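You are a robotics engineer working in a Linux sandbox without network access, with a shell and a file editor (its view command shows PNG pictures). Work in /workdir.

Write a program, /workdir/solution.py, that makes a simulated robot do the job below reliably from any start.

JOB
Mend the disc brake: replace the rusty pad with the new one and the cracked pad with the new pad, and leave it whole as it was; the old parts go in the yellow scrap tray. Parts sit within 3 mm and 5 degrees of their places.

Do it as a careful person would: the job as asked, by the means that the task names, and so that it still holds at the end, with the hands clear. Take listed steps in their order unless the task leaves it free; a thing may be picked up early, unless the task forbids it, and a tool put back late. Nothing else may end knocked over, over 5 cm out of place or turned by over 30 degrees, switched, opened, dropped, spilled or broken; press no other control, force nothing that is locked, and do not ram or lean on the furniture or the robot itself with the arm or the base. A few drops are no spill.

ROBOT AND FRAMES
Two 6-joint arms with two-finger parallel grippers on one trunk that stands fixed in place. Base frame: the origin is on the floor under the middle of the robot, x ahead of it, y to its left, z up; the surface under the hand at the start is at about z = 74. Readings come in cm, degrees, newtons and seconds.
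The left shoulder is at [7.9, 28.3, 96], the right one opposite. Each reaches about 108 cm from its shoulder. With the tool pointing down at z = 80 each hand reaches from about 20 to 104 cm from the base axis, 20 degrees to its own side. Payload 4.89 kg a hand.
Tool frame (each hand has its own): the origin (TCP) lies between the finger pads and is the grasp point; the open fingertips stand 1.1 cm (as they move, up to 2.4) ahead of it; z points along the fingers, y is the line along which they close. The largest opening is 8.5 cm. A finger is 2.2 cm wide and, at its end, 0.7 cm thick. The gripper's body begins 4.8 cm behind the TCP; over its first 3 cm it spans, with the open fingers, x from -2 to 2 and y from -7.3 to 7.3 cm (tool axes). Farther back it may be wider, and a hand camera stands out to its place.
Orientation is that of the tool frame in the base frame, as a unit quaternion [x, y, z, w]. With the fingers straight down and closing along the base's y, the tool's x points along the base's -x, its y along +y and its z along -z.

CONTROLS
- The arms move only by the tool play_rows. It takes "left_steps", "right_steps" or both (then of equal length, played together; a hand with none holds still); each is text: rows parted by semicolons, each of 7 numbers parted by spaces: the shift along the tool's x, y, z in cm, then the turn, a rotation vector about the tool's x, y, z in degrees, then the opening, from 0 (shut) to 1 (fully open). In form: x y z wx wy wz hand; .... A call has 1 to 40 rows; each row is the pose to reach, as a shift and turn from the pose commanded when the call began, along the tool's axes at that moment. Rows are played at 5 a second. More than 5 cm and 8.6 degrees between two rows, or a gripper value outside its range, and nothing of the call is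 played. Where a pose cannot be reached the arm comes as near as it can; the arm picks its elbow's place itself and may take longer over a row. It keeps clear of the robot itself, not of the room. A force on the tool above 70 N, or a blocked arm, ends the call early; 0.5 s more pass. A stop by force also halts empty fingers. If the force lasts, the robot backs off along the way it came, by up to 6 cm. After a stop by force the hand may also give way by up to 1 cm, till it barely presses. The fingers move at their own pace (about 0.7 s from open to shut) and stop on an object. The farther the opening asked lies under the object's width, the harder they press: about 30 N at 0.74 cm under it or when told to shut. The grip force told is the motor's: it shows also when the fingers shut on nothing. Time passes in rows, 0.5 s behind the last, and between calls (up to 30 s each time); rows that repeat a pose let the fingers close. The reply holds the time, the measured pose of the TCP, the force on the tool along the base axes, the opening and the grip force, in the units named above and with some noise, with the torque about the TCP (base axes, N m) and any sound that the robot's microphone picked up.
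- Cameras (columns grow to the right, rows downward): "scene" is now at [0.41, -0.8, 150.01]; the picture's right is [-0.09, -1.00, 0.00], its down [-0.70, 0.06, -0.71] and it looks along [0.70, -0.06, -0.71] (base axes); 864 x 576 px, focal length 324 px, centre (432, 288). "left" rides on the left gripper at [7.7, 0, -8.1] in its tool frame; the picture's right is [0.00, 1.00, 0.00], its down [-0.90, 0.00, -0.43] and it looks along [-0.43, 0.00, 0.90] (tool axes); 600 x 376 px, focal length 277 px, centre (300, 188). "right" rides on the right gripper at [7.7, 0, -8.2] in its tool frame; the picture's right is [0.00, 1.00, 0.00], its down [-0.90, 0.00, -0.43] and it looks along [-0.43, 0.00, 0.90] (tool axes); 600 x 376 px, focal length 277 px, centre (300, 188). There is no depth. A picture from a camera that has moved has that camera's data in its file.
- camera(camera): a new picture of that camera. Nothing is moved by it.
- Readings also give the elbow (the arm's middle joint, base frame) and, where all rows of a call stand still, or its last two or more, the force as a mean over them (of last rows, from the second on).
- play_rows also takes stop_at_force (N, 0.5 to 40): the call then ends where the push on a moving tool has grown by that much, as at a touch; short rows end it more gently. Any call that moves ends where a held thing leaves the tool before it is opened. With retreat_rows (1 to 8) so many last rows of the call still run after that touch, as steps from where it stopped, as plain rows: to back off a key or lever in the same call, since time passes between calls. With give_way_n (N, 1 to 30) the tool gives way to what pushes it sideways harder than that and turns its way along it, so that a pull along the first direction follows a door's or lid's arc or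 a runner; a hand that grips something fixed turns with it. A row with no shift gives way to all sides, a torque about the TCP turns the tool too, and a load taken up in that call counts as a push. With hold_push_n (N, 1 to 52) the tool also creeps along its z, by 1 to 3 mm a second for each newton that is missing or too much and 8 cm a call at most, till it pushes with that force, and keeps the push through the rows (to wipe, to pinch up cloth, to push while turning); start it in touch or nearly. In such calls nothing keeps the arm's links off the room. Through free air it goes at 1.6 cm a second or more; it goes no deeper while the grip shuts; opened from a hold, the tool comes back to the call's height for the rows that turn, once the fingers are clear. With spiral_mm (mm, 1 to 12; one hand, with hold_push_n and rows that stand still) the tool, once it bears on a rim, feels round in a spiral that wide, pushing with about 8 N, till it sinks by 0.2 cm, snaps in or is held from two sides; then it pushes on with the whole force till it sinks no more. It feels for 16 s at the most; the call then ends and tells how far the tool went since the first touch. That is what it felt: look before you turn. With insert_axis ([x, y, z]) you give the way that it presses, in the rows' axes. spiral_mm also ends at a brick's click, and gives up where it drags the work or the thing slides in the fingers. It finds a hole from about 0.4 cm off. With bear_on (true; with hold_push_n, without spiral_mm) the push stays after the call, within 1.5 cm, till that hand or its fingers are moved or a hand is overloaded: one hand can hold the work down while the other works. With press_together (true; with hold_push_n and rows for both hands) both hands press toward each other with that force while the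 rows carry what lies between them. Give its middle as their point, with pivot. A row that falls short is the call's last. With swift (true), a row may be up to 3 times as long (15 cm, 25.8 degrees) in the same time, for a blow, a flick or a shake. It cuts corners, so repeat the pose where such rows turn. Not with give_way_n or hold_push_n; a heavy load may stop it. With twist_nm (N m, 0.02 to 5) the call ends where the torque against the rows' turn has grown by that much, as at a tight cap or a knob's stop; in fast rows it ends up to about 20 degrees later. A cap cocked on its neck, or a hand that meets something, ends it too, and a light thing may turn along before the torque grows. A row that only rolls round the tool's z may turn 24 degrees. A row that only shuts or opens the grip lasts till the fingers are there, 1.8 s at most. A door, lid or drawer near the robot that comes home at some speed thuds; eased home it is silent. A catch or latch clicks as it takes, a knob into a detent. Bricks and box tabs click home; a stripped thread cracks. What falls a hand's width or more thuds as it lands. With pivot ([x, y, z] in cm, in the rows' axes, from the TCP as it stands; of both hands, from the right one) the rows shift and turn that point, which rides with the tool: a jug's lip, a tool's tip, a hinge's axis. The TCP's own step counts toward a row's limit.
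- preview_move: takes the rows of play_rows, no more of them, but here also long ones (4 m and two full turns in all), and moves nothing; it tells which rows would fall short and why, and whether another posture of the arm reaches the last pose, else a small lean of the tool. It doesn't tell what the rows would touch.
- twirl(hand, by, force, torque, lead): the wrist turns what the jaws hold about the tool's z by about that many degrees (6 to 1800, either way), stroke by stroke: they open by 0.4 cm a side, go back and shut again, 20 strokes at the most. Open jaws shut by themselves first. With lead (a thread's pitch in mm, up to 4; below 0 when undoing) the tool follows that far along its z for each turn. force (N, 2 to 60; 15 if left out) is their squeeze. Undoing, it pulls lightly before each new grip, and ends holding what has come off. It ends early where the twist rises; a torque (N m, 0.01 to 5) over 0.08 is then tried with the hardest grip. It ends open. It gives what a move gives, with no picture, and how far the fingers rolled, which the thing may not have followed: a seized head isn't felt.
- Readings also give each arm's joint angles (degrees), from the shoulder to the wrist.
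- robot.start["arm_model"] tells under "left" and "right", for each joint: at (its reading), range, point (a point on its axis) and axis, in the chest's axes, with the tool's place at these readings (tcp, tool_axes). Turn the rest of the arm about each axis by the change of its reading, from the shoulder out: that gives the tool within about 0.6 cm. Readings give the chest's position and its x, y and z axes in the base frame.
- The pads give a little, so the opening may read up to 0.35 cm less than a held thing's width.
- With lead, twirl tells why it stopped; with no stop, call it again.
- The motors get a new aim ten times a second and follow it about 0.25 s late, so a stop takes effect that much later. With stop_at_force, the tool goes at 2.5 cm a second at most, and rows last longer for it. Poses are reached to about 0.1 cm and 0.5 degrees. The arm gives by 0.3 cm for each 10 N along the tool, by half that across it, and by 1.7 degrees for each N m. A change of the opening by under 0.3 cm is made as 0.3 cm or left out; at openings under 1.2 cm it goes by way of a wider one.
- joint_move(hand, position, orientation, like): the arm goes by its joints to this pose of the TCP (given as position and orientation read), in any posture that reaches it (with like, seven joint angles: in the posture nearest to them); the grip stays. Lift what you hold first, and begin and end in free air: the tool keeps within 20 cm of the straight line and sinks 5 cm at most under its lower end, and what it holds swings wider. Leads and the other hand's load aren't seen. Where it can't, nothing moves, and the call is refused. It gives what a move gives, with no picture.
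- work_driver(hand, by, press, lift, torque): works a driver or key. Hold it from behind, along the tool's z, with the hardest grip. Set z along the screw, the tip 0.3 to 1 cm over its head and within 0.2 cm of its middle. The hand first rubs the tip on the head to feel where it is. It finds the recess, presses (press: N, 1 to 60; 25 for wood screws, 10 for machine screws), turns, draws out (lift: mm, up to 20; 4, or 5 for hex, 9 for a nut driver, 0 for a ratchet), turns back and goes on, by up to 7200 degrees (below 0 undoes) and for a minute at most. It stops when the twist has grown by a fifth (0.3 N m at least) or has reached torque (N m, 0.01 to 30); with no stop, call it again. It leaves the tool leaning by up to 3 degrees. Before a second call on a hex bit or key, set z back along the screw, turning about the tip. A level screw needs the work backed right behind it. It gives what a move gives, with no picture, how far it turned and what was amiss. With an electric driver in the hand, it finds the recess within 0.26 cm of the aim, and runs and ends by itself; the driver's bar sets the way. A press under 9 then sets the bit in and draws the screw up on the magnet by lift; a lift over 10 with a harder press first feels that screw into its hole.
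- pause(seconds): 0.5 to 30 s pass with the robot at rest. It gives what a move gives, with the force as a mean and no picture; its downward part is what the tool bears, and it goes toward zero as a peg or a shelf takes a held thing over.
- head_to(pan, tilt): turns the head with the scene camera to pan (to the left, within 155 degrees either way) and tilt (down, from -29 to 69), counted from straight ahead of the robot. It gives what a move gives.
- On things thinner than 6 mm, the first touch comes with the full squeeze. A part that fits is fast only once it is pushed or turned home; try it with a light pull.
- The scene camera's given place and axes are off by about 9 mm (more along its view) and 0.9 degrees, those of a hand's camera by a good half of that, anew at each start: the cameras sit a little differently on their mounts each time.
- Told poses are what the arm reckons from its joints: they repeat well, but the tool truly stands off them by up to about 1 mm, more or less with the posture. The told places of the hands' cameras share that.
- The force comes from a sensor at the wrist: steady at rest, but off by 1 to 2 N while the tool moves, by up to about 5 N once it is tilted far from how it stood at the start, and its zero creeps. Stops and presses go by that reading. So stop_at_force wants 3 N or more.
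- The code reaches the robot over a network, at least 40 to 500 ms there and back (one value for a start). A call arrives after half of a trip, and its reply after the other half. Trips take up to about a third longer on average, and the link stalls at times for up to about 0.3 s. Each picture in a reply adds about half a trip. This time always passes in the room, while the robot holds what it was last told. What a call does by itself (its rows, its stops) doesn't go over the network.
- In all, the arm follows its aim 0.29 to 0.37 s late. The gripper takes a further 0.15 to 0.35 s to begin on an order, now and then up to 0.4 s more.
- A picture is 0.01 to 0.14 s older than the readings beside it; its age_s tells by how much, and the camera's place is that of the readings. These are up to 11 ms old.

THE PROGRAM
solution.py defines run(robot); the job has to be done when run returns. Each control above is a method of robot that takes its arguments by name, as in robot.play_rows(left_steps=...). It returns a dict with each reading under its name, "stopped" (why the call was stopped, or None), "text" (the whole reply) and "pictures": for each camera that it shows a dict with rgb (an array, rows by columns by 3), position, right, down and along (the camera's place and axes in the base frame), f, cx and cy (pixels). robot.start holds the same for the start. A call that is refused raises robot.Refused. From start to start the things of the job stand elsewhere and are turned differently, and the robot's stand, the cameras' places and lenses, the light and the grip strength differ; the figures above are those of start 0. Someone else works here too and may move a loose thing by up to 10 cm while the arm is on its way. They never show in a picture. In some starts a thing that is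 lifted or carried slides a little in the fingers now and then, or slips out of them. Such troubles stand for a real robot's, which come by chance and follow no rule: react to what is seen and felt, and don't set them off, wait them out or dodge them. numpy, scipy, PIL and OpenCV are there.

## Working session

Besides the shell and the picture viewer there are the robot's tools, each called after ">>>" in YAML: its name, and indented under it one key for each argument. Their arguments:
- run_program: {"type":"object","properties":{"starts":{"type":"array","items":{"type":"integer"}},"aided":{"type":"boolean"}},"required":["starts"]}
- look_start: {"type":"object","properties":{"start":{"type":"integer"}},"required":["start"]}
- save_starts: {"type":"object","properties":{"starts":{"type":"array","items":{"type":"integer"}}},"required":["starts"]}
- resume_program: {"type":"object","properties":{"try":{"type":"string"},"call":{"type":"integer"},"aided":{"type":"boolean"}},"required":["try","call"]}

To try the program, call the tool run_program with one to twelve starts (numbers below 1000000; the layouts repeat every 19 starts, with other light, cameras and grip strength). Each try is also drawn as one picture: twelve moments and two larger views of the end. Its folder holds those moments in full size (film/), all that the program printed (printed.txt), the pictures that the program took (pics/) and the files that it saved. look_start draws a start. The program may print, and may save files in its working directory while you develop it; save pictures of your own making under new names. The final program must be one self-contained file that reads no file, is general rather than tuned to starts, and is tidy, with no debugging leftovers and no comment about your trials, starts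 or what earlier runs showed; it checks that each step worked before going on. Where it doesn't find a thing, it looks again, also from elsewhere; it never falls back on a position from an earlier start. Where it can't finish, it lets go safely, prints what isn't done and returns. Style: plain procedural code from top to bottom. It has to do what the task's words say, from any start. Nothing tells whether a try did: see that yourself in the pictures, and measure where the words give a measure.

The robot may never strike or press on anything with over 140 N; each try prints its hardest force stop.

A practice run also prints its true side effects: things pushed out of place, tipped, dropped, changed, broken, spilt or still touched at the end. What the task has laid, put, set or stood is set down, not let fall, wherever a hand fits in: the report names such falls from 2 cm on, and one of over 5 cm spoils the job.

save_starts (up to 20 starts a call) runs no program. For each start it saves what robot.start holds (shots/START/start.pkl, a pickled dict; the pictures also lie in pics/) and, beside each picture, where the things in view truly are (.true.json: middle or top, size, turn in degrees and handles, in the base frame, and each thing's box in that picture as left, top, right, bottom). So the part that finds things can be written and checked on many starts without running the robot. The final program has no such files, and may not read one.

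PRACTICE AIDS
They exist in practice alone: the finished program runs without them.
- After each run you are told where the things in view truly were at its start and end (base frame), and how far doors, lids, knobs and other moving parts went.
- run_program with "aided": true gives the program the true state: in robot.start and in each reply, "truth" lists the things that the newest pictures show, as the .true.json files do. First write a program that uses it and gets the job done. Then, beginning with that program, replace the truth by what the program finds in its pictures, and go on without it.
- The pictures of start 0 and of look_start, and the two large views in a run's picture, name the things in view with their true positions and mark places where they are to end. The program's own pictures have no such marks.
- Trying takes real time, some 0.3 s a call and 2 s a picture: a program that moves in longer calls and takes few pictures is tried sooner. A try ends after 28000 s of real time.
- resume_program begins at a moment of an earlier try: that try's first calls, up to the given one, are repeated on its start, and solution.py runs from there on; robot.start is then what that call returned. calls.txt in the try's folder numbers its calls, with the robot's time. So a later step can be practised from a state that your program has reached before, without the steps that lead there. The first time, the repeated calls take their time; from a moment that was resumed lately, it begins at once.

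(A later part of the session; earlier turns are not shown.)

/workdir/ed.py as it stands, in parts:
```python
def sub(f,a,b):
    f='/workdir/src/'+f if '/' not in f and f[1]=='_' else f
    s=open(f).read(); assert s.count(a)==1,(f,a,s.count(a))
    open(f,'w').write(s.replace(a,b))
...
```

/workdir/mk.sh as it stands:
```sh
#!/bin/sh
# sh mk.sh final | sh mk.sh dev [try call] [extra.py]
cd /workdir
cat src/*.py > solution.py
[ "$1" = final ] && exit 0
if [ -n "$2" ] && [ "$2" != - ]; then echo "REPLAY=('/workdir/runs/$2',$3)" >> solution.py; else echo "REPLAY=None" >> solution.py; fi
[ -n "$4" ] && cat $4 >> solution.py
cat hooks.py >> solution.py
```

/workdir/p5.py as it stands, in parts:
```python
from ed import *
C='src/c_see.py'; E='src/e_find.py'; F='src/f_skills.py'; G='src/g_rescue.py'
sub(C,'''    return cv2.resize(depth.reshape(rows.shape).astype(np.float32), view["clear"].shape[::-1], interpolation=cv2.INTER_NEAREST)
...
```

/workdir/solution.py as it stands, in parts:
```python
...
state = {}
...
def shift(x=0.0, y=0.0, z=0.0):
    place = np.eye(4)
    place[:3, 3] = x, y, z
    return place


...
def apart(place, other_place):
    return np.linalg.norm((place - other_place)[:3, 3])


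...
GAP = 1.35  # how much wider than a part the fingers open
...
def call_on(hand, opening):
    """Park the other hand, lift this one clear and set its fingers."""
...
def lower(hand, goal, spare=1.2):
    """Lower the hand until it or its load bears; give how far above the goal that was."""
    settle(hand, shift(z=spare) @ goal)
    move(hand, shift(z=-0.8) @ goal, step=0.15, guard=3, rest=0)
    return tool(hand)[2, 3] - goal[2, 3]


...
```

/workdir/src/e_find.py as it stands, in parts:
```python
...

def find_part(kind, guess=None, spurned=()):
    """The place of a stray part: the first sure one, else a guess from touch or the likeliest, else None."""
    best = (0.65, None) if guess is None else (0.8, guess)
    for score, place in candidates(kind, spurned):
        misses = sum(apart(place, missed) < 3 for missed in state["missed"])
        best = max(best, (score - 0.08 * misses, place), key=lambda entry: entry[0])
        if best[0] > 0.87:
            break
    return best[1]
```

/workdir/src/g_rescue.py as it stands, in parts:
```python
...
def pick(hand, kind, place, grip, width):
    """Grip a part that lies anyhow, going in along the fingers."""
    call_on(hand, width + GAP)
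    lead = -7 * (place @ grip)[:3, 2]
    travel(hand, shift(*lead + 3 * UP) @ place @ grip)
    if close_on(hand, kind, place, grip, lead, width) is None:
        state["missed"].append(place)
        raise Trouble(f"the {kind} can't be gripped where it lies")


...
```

```bash
cd /workdir && cat hooks.py && cat x8.py && cat ed.py && ls runs | tail -30
```

```text
# ======================= development hooks (not part of the final program)
import pickle as _pk, os as _os, traceback as _tb, time as _time
np.set_printoptions(suppress=True, linewidth=200, precision=2)
class _Tap:
    def __init__(s, robot, replay):
        s.real=robot; s.Refused=robot.Refused; s.n=0; s.f=open('log.pkl','wb'); s.old=[]; s.truth=None
        if replay:
            f=open(replay[0]+'/log.pkl','rb')
            for _ in range(replay[1]+1): s.old.append(_pk.load(f))
        s.start=s.old[0][2] if s.old else robot.start
        s.keep('start',{},s.start)
    def keep(s,name,kw,r):
        _pk.dump((name,kw,r),s.f); s.f.flush()
        t=r.get('truth')
        if t: s.truth=t.get('things',t) if isinstance(t,dict) else t
    def __getattr__(s,name):
        def call(**kw):
            s.n+=1
            if s.n<len(s.old):
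                if s.old[s.n][0]!=name or s.old[s.n][1]!=kw: _say('!! replay differs',name,s.old[s.n][0],always=True)
                r=s.old[s.n][2]
            else: r=getattr(s.real,name)(**kw)
            s.keep(name,kw,r); return r
        return call
_seen={}
_lines=open('trace.txt','w')
def _say(*a,always=False):
    r=state['robot']; t=' '.join(str(x) for x in ('#%d'%r.n,)+a)
    _lines.write(t+'\n'); _lines.flush()
    if always: print(t)
def _wrap(name,show=None,pre=False):
    f=globals()[name]
    def g(*a,**k):
        if pre: _say('==',name,*[x for x in a if isinstance(x,(str,int,float))],'t=%.0f'%state['reply']['clock'])
        try: r=f(*a,**k)
        except Trouble as e:
            if not getattr(e,'said',0): _say('TROUBLE in',name,e); e.said=1
            raise
        if show: _say(' ',name,show(r,*a,**k))
        return r
    globals()[name]=g
def _rel(hand):
    h=state['held'][hand]; P=tool(hand)@(h['at'] if h else np.eye(4))
    return '%s %s o%.2f F%s'%(hand[0],(inverse(state['places']['caliper'])@P)[:3,3].round(2),reading(hand,'opening'),load_on(hand,state['places']['caliper'])[0].round(1))
def _true(words):
    return '; '.join('%s %s %s %s'%(x['name'],x.get('centre'),x.get('yaw'),x.get('tilt')) for x in (state['robot'].truth or []) if any(w in x['name'] for w in words))
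def _install():
    G=globals()
    for n in STEPS_TRACED:
        if n in G: _wrap(n,pre=True)
    _wrap('scan',lambda r,name,*a:'%s %s'%(name,flat(state['places'][name])))
    _wrap('refine',lambda r,*a:'%s %.2f'%(flat(r[0]),r[1]))
    _wrap('sight',lambda r,v,name:'%s %s %s | %s'%(v['name'],name,r,_true([name[:4]]+(['new'] if name=='rack' else []))))
    _wrap('calibrate',lambda r,vs,p:'%s 0 %s'%(flat(r),state['mount'][vs[0]['name']]))
    _lk=G['look']
    def lk(name):
        v=_lk(name); h=state['held'].get(name); T=state['robot'].truth or []
        if h:
            P=inverse(tool(name)@h['at']); mid=centre(PARTS[h['kind']]['model'])
            for x in T:
                if 'centre' in x and x['name'].endswith(h['kind'].split()[-1]) and np.linalg.norm(apply(P,x['centre'])-mid)<4:
                    d=apply(P,x['centre'])-mid; _say('  inhand',x['name'],d.round(2),x['yaw'],x['tilt'],always=np.linalg.norm(d)>.35)
        for x in T:
            if x['name'] in ('red brake caliper','yellow scrap tray') and 'centre' in x:
                o=_seen.get(x['name']); _seen[x['name']]=np.array(x['centre'])
                if o is not None and np.linalg.norm(o-x['centre'])>.8: _say('MOVED',x['name'],o,x['centre'],always=True)
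        return v
    G['look']=lk
    _wrap('grasp',lambda r,h,*a,**k:_rel(h)+' grip %.0f'%reading(h,'finger_force'))
    _wrap('follow',lambda r,*a,**k:_rel('right'))
    _wrap('lower',lambda r,h,*a,**k:'%.2f'%r)
    _wrap('enter',lambda r,h,*a:'%s'%r[0])
    def _pose(kind,p):
        c=apply(p,centre(PARTS[kind]['model'])); T=[x for x in state['robot'].truth or [] if 'centre' in x and x['name'].endswith(kind.split()[-1])]
        T=min(T,key=lambda x:np.linalg.norm(c-x['centre'])) if T else None
        return '%s sl%.0f nov%d'%(c,180-slant(p),novelty(c[None])[0])+(' err %.2f true %s tilt %s'%(np.linalg.norm(c-T['centre']),T['name'],T['tilt']) if T else '')
    _wrap('hunt',lambda r,v,kind,near,reach,*a:'%s n%d r%d %.2f %s'%(kind,len(v),reach,r[0],_pose(kind,r[1])))
    _wrap('changed_spots',lambda r,*a:'%s'%np.array(r)[:,:2].round().tolist())
    _wrap('survey',lambda r:'%s'%state['mount']['scene'])
    _wrap('feel_top',lambda r,*a:'%.2f'%r)
    _wrap('fetch',lambda r,*a:r)
    _wrap('plan_berth',lambda r,kind,*a:'%s w%.1f slant%.0f at %s sl%.0f'%(r[0],r[2],slant(r[3]@r[1]),r[3][:3,3],180-slant(r[3])))
    _wrap('close_on',lambda r,h,kind,place,grip,lead,w:'%s %s w%.1f slant%.0f o%.2f off %s'%(r is not None,h,w,slant(place@grip),reading(h,'opening'),(tool(h)-place@grip)[:3,3]))
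    _mv=G['move']
    def mv(hand,goal,step=4.0,guard=None,rest=2):
        r=_mv(hand,goal,step,guard,rest)
        if guard or step<.22: _say('    move',_rel(hand),'T',load_on(hand,state['places']['caliper'])[1].round(2),'' if r else 'STOP')
        return r
    G['move']=mv
    if 'EXTRA' in G: EXTRA()
STEPS_TRACED='survey calibrate_hand locate steady pull_pin lay_pin take_pin push_pin press_pin carry_out recover fetch fetch_pin find_part pick_up pick_pin put_away withdraw'.split()
_run=run
def run(robot):
    _install(); t=_time.time()
    try: _run(_Tap(robot,REPLAY))
    except Exception as e:
        _say('ENDED BY',_tb.format_exc()[-900:],always=True)
    _say('end t=%.0f real %.0f'%(state['reply']['clock'],_time.time()-t),always=True)

# dev only: pins out and back in, with drops
exec(open('/workdir/x4.py').read().replace('def EXTRA','def EXTRA4').replace("arm('right',0,10)","arm('right',0,14)"))
DROP['pin']=.5
def EXTRA():
    EXTRA4(); del JOB[2:8]
def sub(f,a,b):
    f='/workdir/src/'+f if '/' not in f and f[1]=='_' else f
    s=open(f).read(); assert s.count(a)==1,(f,a,s.count(a))
    open(f,'w').write(s.replace(a,b))
def between(f,a,b,new):
    f='/workdir/src/'+f if '/' not in f and f[1]=='_' else f
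    s=open(f).read(); i=s.index(a); j=s.index(b,i) if b else len(s)
    open(f,'w').write(s[:i]+new+s[j:])
033_start203
033_start204
033_start205
033_start206
033_start207
033_start208
033_start209
033_start210
033_start211
034_start212
034_start213
034_start214
034_start215
034_start216
034_start217
034_start218
034_start232
034_start251
034_start300
034_start315
034_start333
035_start213
036_start13
036_start16
036_start17
036_start23
036_start4
036_start42
036_start5
036_start61
```

```bash
cd /workdir && cat tr.sh; cat runs/036_start4/printed.txt | head -40; wc -l runs/036_start4/calls.txt; grep -n "pick\|fetch_pin\|recover" runs/036_start4/trace.txt | head -60
```

```text
#!/bin/sh
# sh tr.sh run from to
awk -v a=$2 -v b=${3:-9999} '{n=substr($1,2)+0; if(n>=a&&n<=b)print}' /workdir/runs/$1/trace.txt | sed -E 's/ +/ /g; s/\| .*//' | cut -c1-130
#81 SIMDROP pin [80.77 -8.92 88.33]
take out the first pin: the pin slipped out of the fingers
#238 SIMDROP pin [73.08 -5.05 87.79]
put back the second pin: the pin slipped out of the fingers
while fetching the pin: the pin can't be gripped where it lies
while fetching the pin: the pin can't be gripped where it lies
while fetching the pin: the pin can't be gripped where it lies
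while fetching the pin: the pin can't be gripped where it lies
while fetching the pin: the pin can't be gripped where it lies
while fetching the pin: the pin can't be gripped where it lies
while fetching the pin: the pin can't be gripped where it lies
while fetching the pin: the pin can't be gripped where it lies
not done: put back the second pin; put back the first pin
#476 end t=1464 real 1354
476 runs/036_start4/calls.txt
89:#83 == recover pin -1 0 t=200
90:#83 == fetch_pin -1 t=200
94:#94 == pick_pin -1 t=231
95:#94 == pick_up pin -1 t=231
104:#112 == fetch_pin -1 t=305
108:#124 == pick_pin -1 t=337
109:#124 == pick_up pin -1 t=337
118:#142 == fetch_pin -1 t=406
122:#154 == pick_pin -1 t=435
194:#240 == recover pin 1 0 t=666
195:#240 == fetch_pin 1 t=666
199:#251 == pick_pin 1 t=697
200:#251 == pick_up pin 1 t=697
204:#260 TROUBLE in pick_up the pin can't be gripped where it lies
205:#260 == fetch_pin 1 t=737
209:#271 == pick_pin 1 t=766
210:#271 == pick_up pin 1 t=766
214:#279 TROUBLE in pick_up the pin can't be gripped where it lies
215:#279 == fetch_pin 1 t=801
219:#290 == pick_pin 1 t=830
220:#290 == pick_up pin 1 t=830
224:#298 TROUBLE in pick_up the pin can't be gripped where it lies
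225:#298 == fetch_pin 1 t=867
229:#309 == pick_pin 1 t=895
230:#309 == pick_up pin 1 t=895
234:#318 TROUBLE in pick_up the pin can't be gripped where it lies
235:#318 == fetch_pin 1 t=930
239:#330 == pick_pin 1 t=961
240:#330 == pick_up pin 1 t=961
244:#340 TROUBLE in pick_up the pin can't be gripped where it lies
245:#340 == fetch_pin 1 t=1000
249:#351 == pick_pin 1 t=1028
250:#351 == pick_up pin 1 t=1028
254:#360 TROUBLE in pick_up the pin can't be gripped where it lies
255:#360 == fetch_pin 1 t=1063
259:#372 == pick_pin 1 t=1094
260:#372 == pick_up pin 1 t=1094
264:#381 TROUBLE in pick_up the pin can't be gripped where it lies
265:#381 == fetch_pin 1 t=1132
281:#465 == pick_pin 1 t=1419
282:#465 == pick_up pin 1 t=1419
286:#474 TROUBLE in pick_up the pin can't be gripped where it lies
```

```bash
cd /workdir && sh tr.sh 036_start4 238 400; cat x4.py
```

```text
#238 SIMDROP pin [73.08 -5.05 87.79]
#240 TROUBLE in steady the pin slipped out of the fingers
#240 == recover pin 1 0 t=666
#240 == fetch_pin 1 t=666
#240 == find_part pin t=666
#243 changed_spots [[73.0, -5.0], [66.0, -2.0], [73.0, -12.0]]
#251 hunt pin n3 r7 1.39 [72.33 -4.37 76.04] sl159 nov1 err 0.28 true pad pin tilt 107
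#251 == pick_pin 1 t=697
#251 == pick_up pin 1 t=697
#251 plan_berth left w1.2 slant27 at [68.63 20.1 74.62] sl3
#257 move l [-14.2 -1.44 3.1 ] o2.60 F[ 0.1 -1.5 -1.1] T [ 0.05 -0.08 0.09] 
#260 close_on False left w1.2 slant49 o2.60 off [-3.29 4.09 4.48]
#260 TROUBLE in pick_up the pin can't be gripped where it lies
#260 == fetch_pin 1 t=737
#260 == find_part pin t=737
#264 changed_spots [[71.0, -2.0], [72.0, -9.0], [78.0, -1.0], [65.0, -8.0], [90.0, 6.0], [77.0, 24.0]]
#271 hunt pin n3 r7 1.39 [72.27 -4.34 76.08] sl22 nov1 err 0.33 true pad pin tilt 107
#271 == pick_pin 1 t=766
#271 == pick_up pin 1 t=766
#271 plan_berth left w1.2 slant27 at [68.63 20.1 74.62] sl3
#276 move l [-14.22 -1.29 3.2 ] o2.60 F[-0.1 -1. -0.9] T [ 0.03 -0.11 0.1 ] 
#279 close_on False left w1.2 slant50 o2.60 off [-3.22 4.18 4.48]
#279 TROUBLE in pick_up the pin can't be gripped where it lies
#279 == fetch_pin 1 t=801
#279 == find_part pin t=801
#283 changed_spots [[71.0, -2.0], [72.0, -9.0], [75.0, 4.0], [64.0, -9.0], [82.0, 5.0], [80.0, 26.0]]
#290 hunt pin n3 r7 1.39 [72.33 -4.41 76.09] sl20 nov1 err 0.31 true pad pin tilt 107
#290 == pick_pin 1 t=830
#290 == pick_up pin 1 t=830
#290 plan_berth left w1.2 slant27 at [68.63 20.1 74.62] sl3
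#295 move l [-14.23 -1.47 3.11] o2.60 F[ 0.4 -0.9 -1.2] T [ 0.02 -0.05 0.07] 
#298 close_on False left w1.2 slant48 o2.60 off [-3.26 4.03 4.62]
#298 TROUBLE in pick_up the pin can't be gripped where it lies
#298 == fetch_pin 1 t=867
#298 == find_part pin t=867
#302 changed_spots [[71.0, -3.0], [72.0, -9.0], [78.0, -1.0], [65.0, -8.0], [89.0, 6.0], [77.0, 24.0]]
#309 hunt pin n3 r7 1.41 [72.4 -4.43 76.01] sl21 nov1 err 0.24 true pad pin tilt 107
#309 == pick_pin 1 t=895
#309 == pick_up pin 1 t=895
#309 plan_berth right w0.5 slant53 at [68.69 25.2 74.62] sl3
#314 move r [-10.25 -7.41 4.64] o1.89 F[ 2.1 -3.3 5.9] T [0.06 0.14 0.1 ] STOP
#318 close_on False right w0.5 slant32 o1.89 off [ 2.3 -2.83 5.66]
#318 TROUBLE in pick_up the pin can't be gripped where it lies
#318 == fetch_pin 1 t=930
#318 == find_part pin t=930
#322 changed_spots [[71.0, -3.0], [72.0, -9.0], [78.0, -1.0], [77.0, 24.0], [83.0, 27.0]]
#330 hunt pin n3 r7 1.39 [72.32 -4.4 76.2 ] sl20 nov1 err 0.40 true pad pin tilt 107
#330 == pick_pin 1 t=961
#330 == pick_up pin 1 t=961
#330 plan_berth left w0.5 slant3 at [68.63 20.1 74.62] sl3
#336 move l [-11.75 -5.39 4.09] o1.89 F[0.1 0.3 0.6] T [-0.05 -0. 0.01] STOP
#340 close_on False left w0.5 slant19 o1.89 off [-1.35 1.75 6.63]
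#340 TROUBLE in pick_up the pin can't be gripped where it lies
#340 == fetch_pin 1 t=1000
#340 == find_part pin t=1000
#344 changed_spots [[71.0, -2.0], [72.0, -9.0], [78.0, -1.0], [65.0, -8.0], [85.0, -1.0], [76.0, 24.0]]
#351 hunt pin n3 r7 1.39 [72.41 -4.45 76.01] sl20 nov1 err 0.25 true pad pin tilt 107
#351 == pick_pin 1 t=1028
#351 == pick_up pin 1 t=1028
#351 plan_berth right w0.5 slant53 at [68.69 25.2 74.62] sl3
#356 move r [-10.32 -7.42 4.64] o1.83 F[ 3. -2.6 6.4] T [0.03 0.18 0.13] STOP
#360 close_on False right w0.5 slant31 o1.89 off [ 2.21 -2.89 5.77]
#360 TROUBLE in pick_up the pin can't be gripped where it lies
#360 == fetch_pin 1 t=1063
#360 == find_part pin t=1063
#364 changed_spots [[71.0, -3.0], [72.0, -9.0], [77.0, 1.0]]
#372 hunt pin n3 r7 1.40 [72.43 -4.35 76.06] sl95 nov1 err 0.26 true pad pin tilt 107
#372 == pick_pin 1 t=1094
#372 == pick_up pin 1 t=1094
#372 plan_berth left w1.2 slant27 at [68.63 20.1 74.62] sl3
#378 move l [-13.54 -1.09 3.23] o2.60 F[-0.3 -0.3 -1. ] T [-0.05 -0.1 0.07] 
#381 close_on False left w1.2 slant49 o2.60 off [-2.81 4.42 4.62]
#381 TROUBLE in pick_up the pin can't be gripped where it lies
#381 == fetch_pin 1 t=1132
#381 == find_part pin t=1132
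#385 changed_spots [[71.0, -2.0], [71.0, -9.0], [78.0, -1.0], [64.0, -8.0], [81.0, 5.0]]
#392 hunt pin n3 r7 1.38 [72.37 -4.34 76.15] sl86 nov1 err 0.35 true pad pin tilt 107
#399 hunt pin n3 r7 1.30 [72.23 -4.35 76.47] sl93 nov1 err 0.69 true pad pin tilt 107

# dev only: let parts go 1-9 s after a lift, as a slip would
DROP={'pin':.12,'spring':.6,'old pad':.15,'new pad':.35}
_sim={'at':None,'rng':None,'step':None,'done':set()}
def EXTRA():
    G=globals(); lo=G['lift_out']; pl=G['play']; co=G['carry_out']; tp=G['take_pin']; pp=G['pull_pin']
    def arm(hand,a,b):
        if _sim['rng'] is None: _sim['rng']=np.random.default_rng(int(state['robot'].start['pictures']['scene']['rgb'].sum()))
        if _sim['step'] in _sim['done']: return
        _sim['done'].add(_sim['step'])
        u,t=_sim['rng'].random(),_sim['rng'].uniform(a,b)
        if u<DROP[state['held'][hand]['kind']]: _sim['at']=(hand,state['reply']['clock']+t)
    def co2(name,*a): _sim['step']=name; _sim['at']=None; return co(name,*a)
    def lo2(hand,zero,h): arm(hand,4,14); return lo(hand,zero,h)
    def tp2(side): tp(side); arm('right',0,10)
    def pp2(*a): pp(*a); arm('right',0,8)
    def pl2(hand,rows,**o):
        at=_sim['at']
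        if at and at[0]==hand and state['held'][hand]:
            k=int((at[1]-state['reply']['clock'])*5)
            if k<len(rows):
                k=max(k,0); _sim['at']=None; rows=(list(rows)+[rows[-1]]*4)[:k+4][:40]; op=min(1,(reading(hand,'opening')+.9)/8.5)
                text=';'.join(' '.join('%.4f'%v for v in (*r,0 if i<k else op)) for i,r in enumerate(rows))
                state['reply']=state['robot'].play_rows(**{hand+'_steps':text},**o)
                _say('SIMDROP',state['held'][hand]['kind'],(tool(hand)@state['held'][hand]['at'])[:3,3],always=True)
                state['reply']=state['robot'].play_rows(**{hand+'_steps':';'.join(['0 0 0 0 0 0 %.3f'%op]*4)})
                return pl(hand,[np.zeros(6)]*6)
        return pl(hand,rows,**o)
    G.update(carry_out=co2,lift_out=lo2,take_pin=tp2,pull_pin=pp2,play=pl2)
    gr=G['grasp']; rg=np.random.default_rng(int(state.get('seed',0)) if 0 else None)
    def gr2(hand,thing,seat,grip,kind,*a):
        if kind=='pin' and thing=='caliper' and rg.random()<.1:
            d=rg.uniform(.35,.75); seat=seat@shift(y=-d); _say('SIMSLIDE %.2f'%d,always=True)
        return gr(hand,thing,seat,grip,kind,*a)
    G['grasp']=gr2
```

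```bash
cd /workdir && python - <<'E'
from ed import *
sub('e_find.py','''def find_part(kind, guess=None, spurned=()):''','''def misses(place):
    """How often the fingers have failed to get a stray part near this place."""
    return sum(apart(place, missed) < 3 for missed in state["missed"])


def find_part(kind, guess=None, spurned=()):''')
sub('e_find.py','''        misses = sum(apart(place, missed) < 3 for missed in state["missed"])
        best = max(best, (score - 0.08 * misses, place), key=lambda entry: entry[0])
''','''        best = max(best, (score - 0.08 * misses(place), place), key=lambda entry: entry[0])
''')
sub('g_rescue.py','''    """Grip a part that lies anyhow, going in along the fingers."""
    call_on(hand, width + GAP)
''','''    """Grip a part that lies anyhow, going in along the fingers; after a miss, reach lower."""
    place = shift(z=-0.3 * (misses(place) % 3)) @ place
    call_on(hand, width + GAP)
''')
E
sed "s/rg.random()<.1/False/" x4.py > x4b.py; sed "s/x4.py/x4b.py/" x8.py > x9.py
sh mk.sh dev 036_start4 260 x9.py; python -c "import ast;ast.parse(open('solution.py').read())"
```

```text
(no output)
```

>>> resume_program:
  try: "036_start4"
  call: 260
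  aided: true

```text
start 4: the program ran to its end; ended at 1338 s after 207 calls; force stops 0; side effects: none; picture: runs/037_start4/film.png
truly, at the start (base frame, cm): red brake caliper middle [82.6, 3.1, 78.6], turned 96.0 degrees; new pad middle [81.5, 25.4, 78.9], turned 90.0 degrees; new pad middle [81.5, 19.6, 78.9], turned -90.0 degrees; pad spring middle [82.6, 3.1, 83.4], turned -84.0 degrees; pad pin middle [80.6, 2.1, 82.4], turned -84.0 degrees; pad pin middle [84.6, 2.5, 82.4], turned -84.0 degrees; rusty pad middle [82.4, 4.5, 81.1], turned 96.0 degrees; cracked pad middle [82.7, 1.7, 81.1], turned -84.0 degrees; yellow scrap tray top [70.6, -19.9, 74.4], turned -90.0 degrees; yellow scrap tray middle [70.6, -19.9, 75.5], turned -90.0 degrees
truly, at the end (base frame, cm): red brake caliper middle [82.8, 3.1, 78.6], turned 96.0 degrees; new pad middle [81.5, 25.4, 78.9], turned 90.0 degrees; new pad middle [81.5, 19.6, 78.9], turned -90.0 degrees; pad spring middle [82.8, 3.1, 83.4], turned -84.0 degrees; pad pin middle [80.9, 2.1, 82.4], turned -174.0 degrees; pad pin middle [84.9, 2.5, 82.4], turned 5.0 degrees; rusty pad middle [82.6, 4.5, 81.1], turned 96.0 degrees; cracked pad middle [82.9, 1.7, 81.1], turned -84.0 degrees; yellow scrap tray top [70.6, -19.9, 74.4], turned -90.0 degrees; dowel pin middle [69.0, -51.0, 75.9], turned -90.0 degrees; idler spindle middle [69.0, -55.5, 76.2], turned -90.0 degrees; drive gear middle [74.0, -55.5, 78.2], turned -90.0 degrees
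#81 SIMDROP pin [80.77 -8.92 88.33]
take out the first pin: the pin slipped out of the fingers
#238 SIMDROP pin [73.08 -5.05 87.79]
put back the second pin: the pin slipped out of the fingers
while fetching the pin: the pin can't be gripped where it lies
while fetching the pin: the pin can't be gripped where it lies
while fetching the pin: the pin can't be gripped where it lies
while fetching the pin: the pin slipped out of the fingers
the brake is mended
#467 end t=1338 real 670
```

```bash
cd /workdir && sh mk.sh final && rm -rf src_038 && cp -r src src_038 && cp solution.py final_038.py && python -m pyflakes solution.py 2>&1 | head; awk 'length>120' solution.py | wc -l; grep -n "open(\|pickle\|truth" solution.py
```

```text
python3.13: No module named pyflakes
0
```

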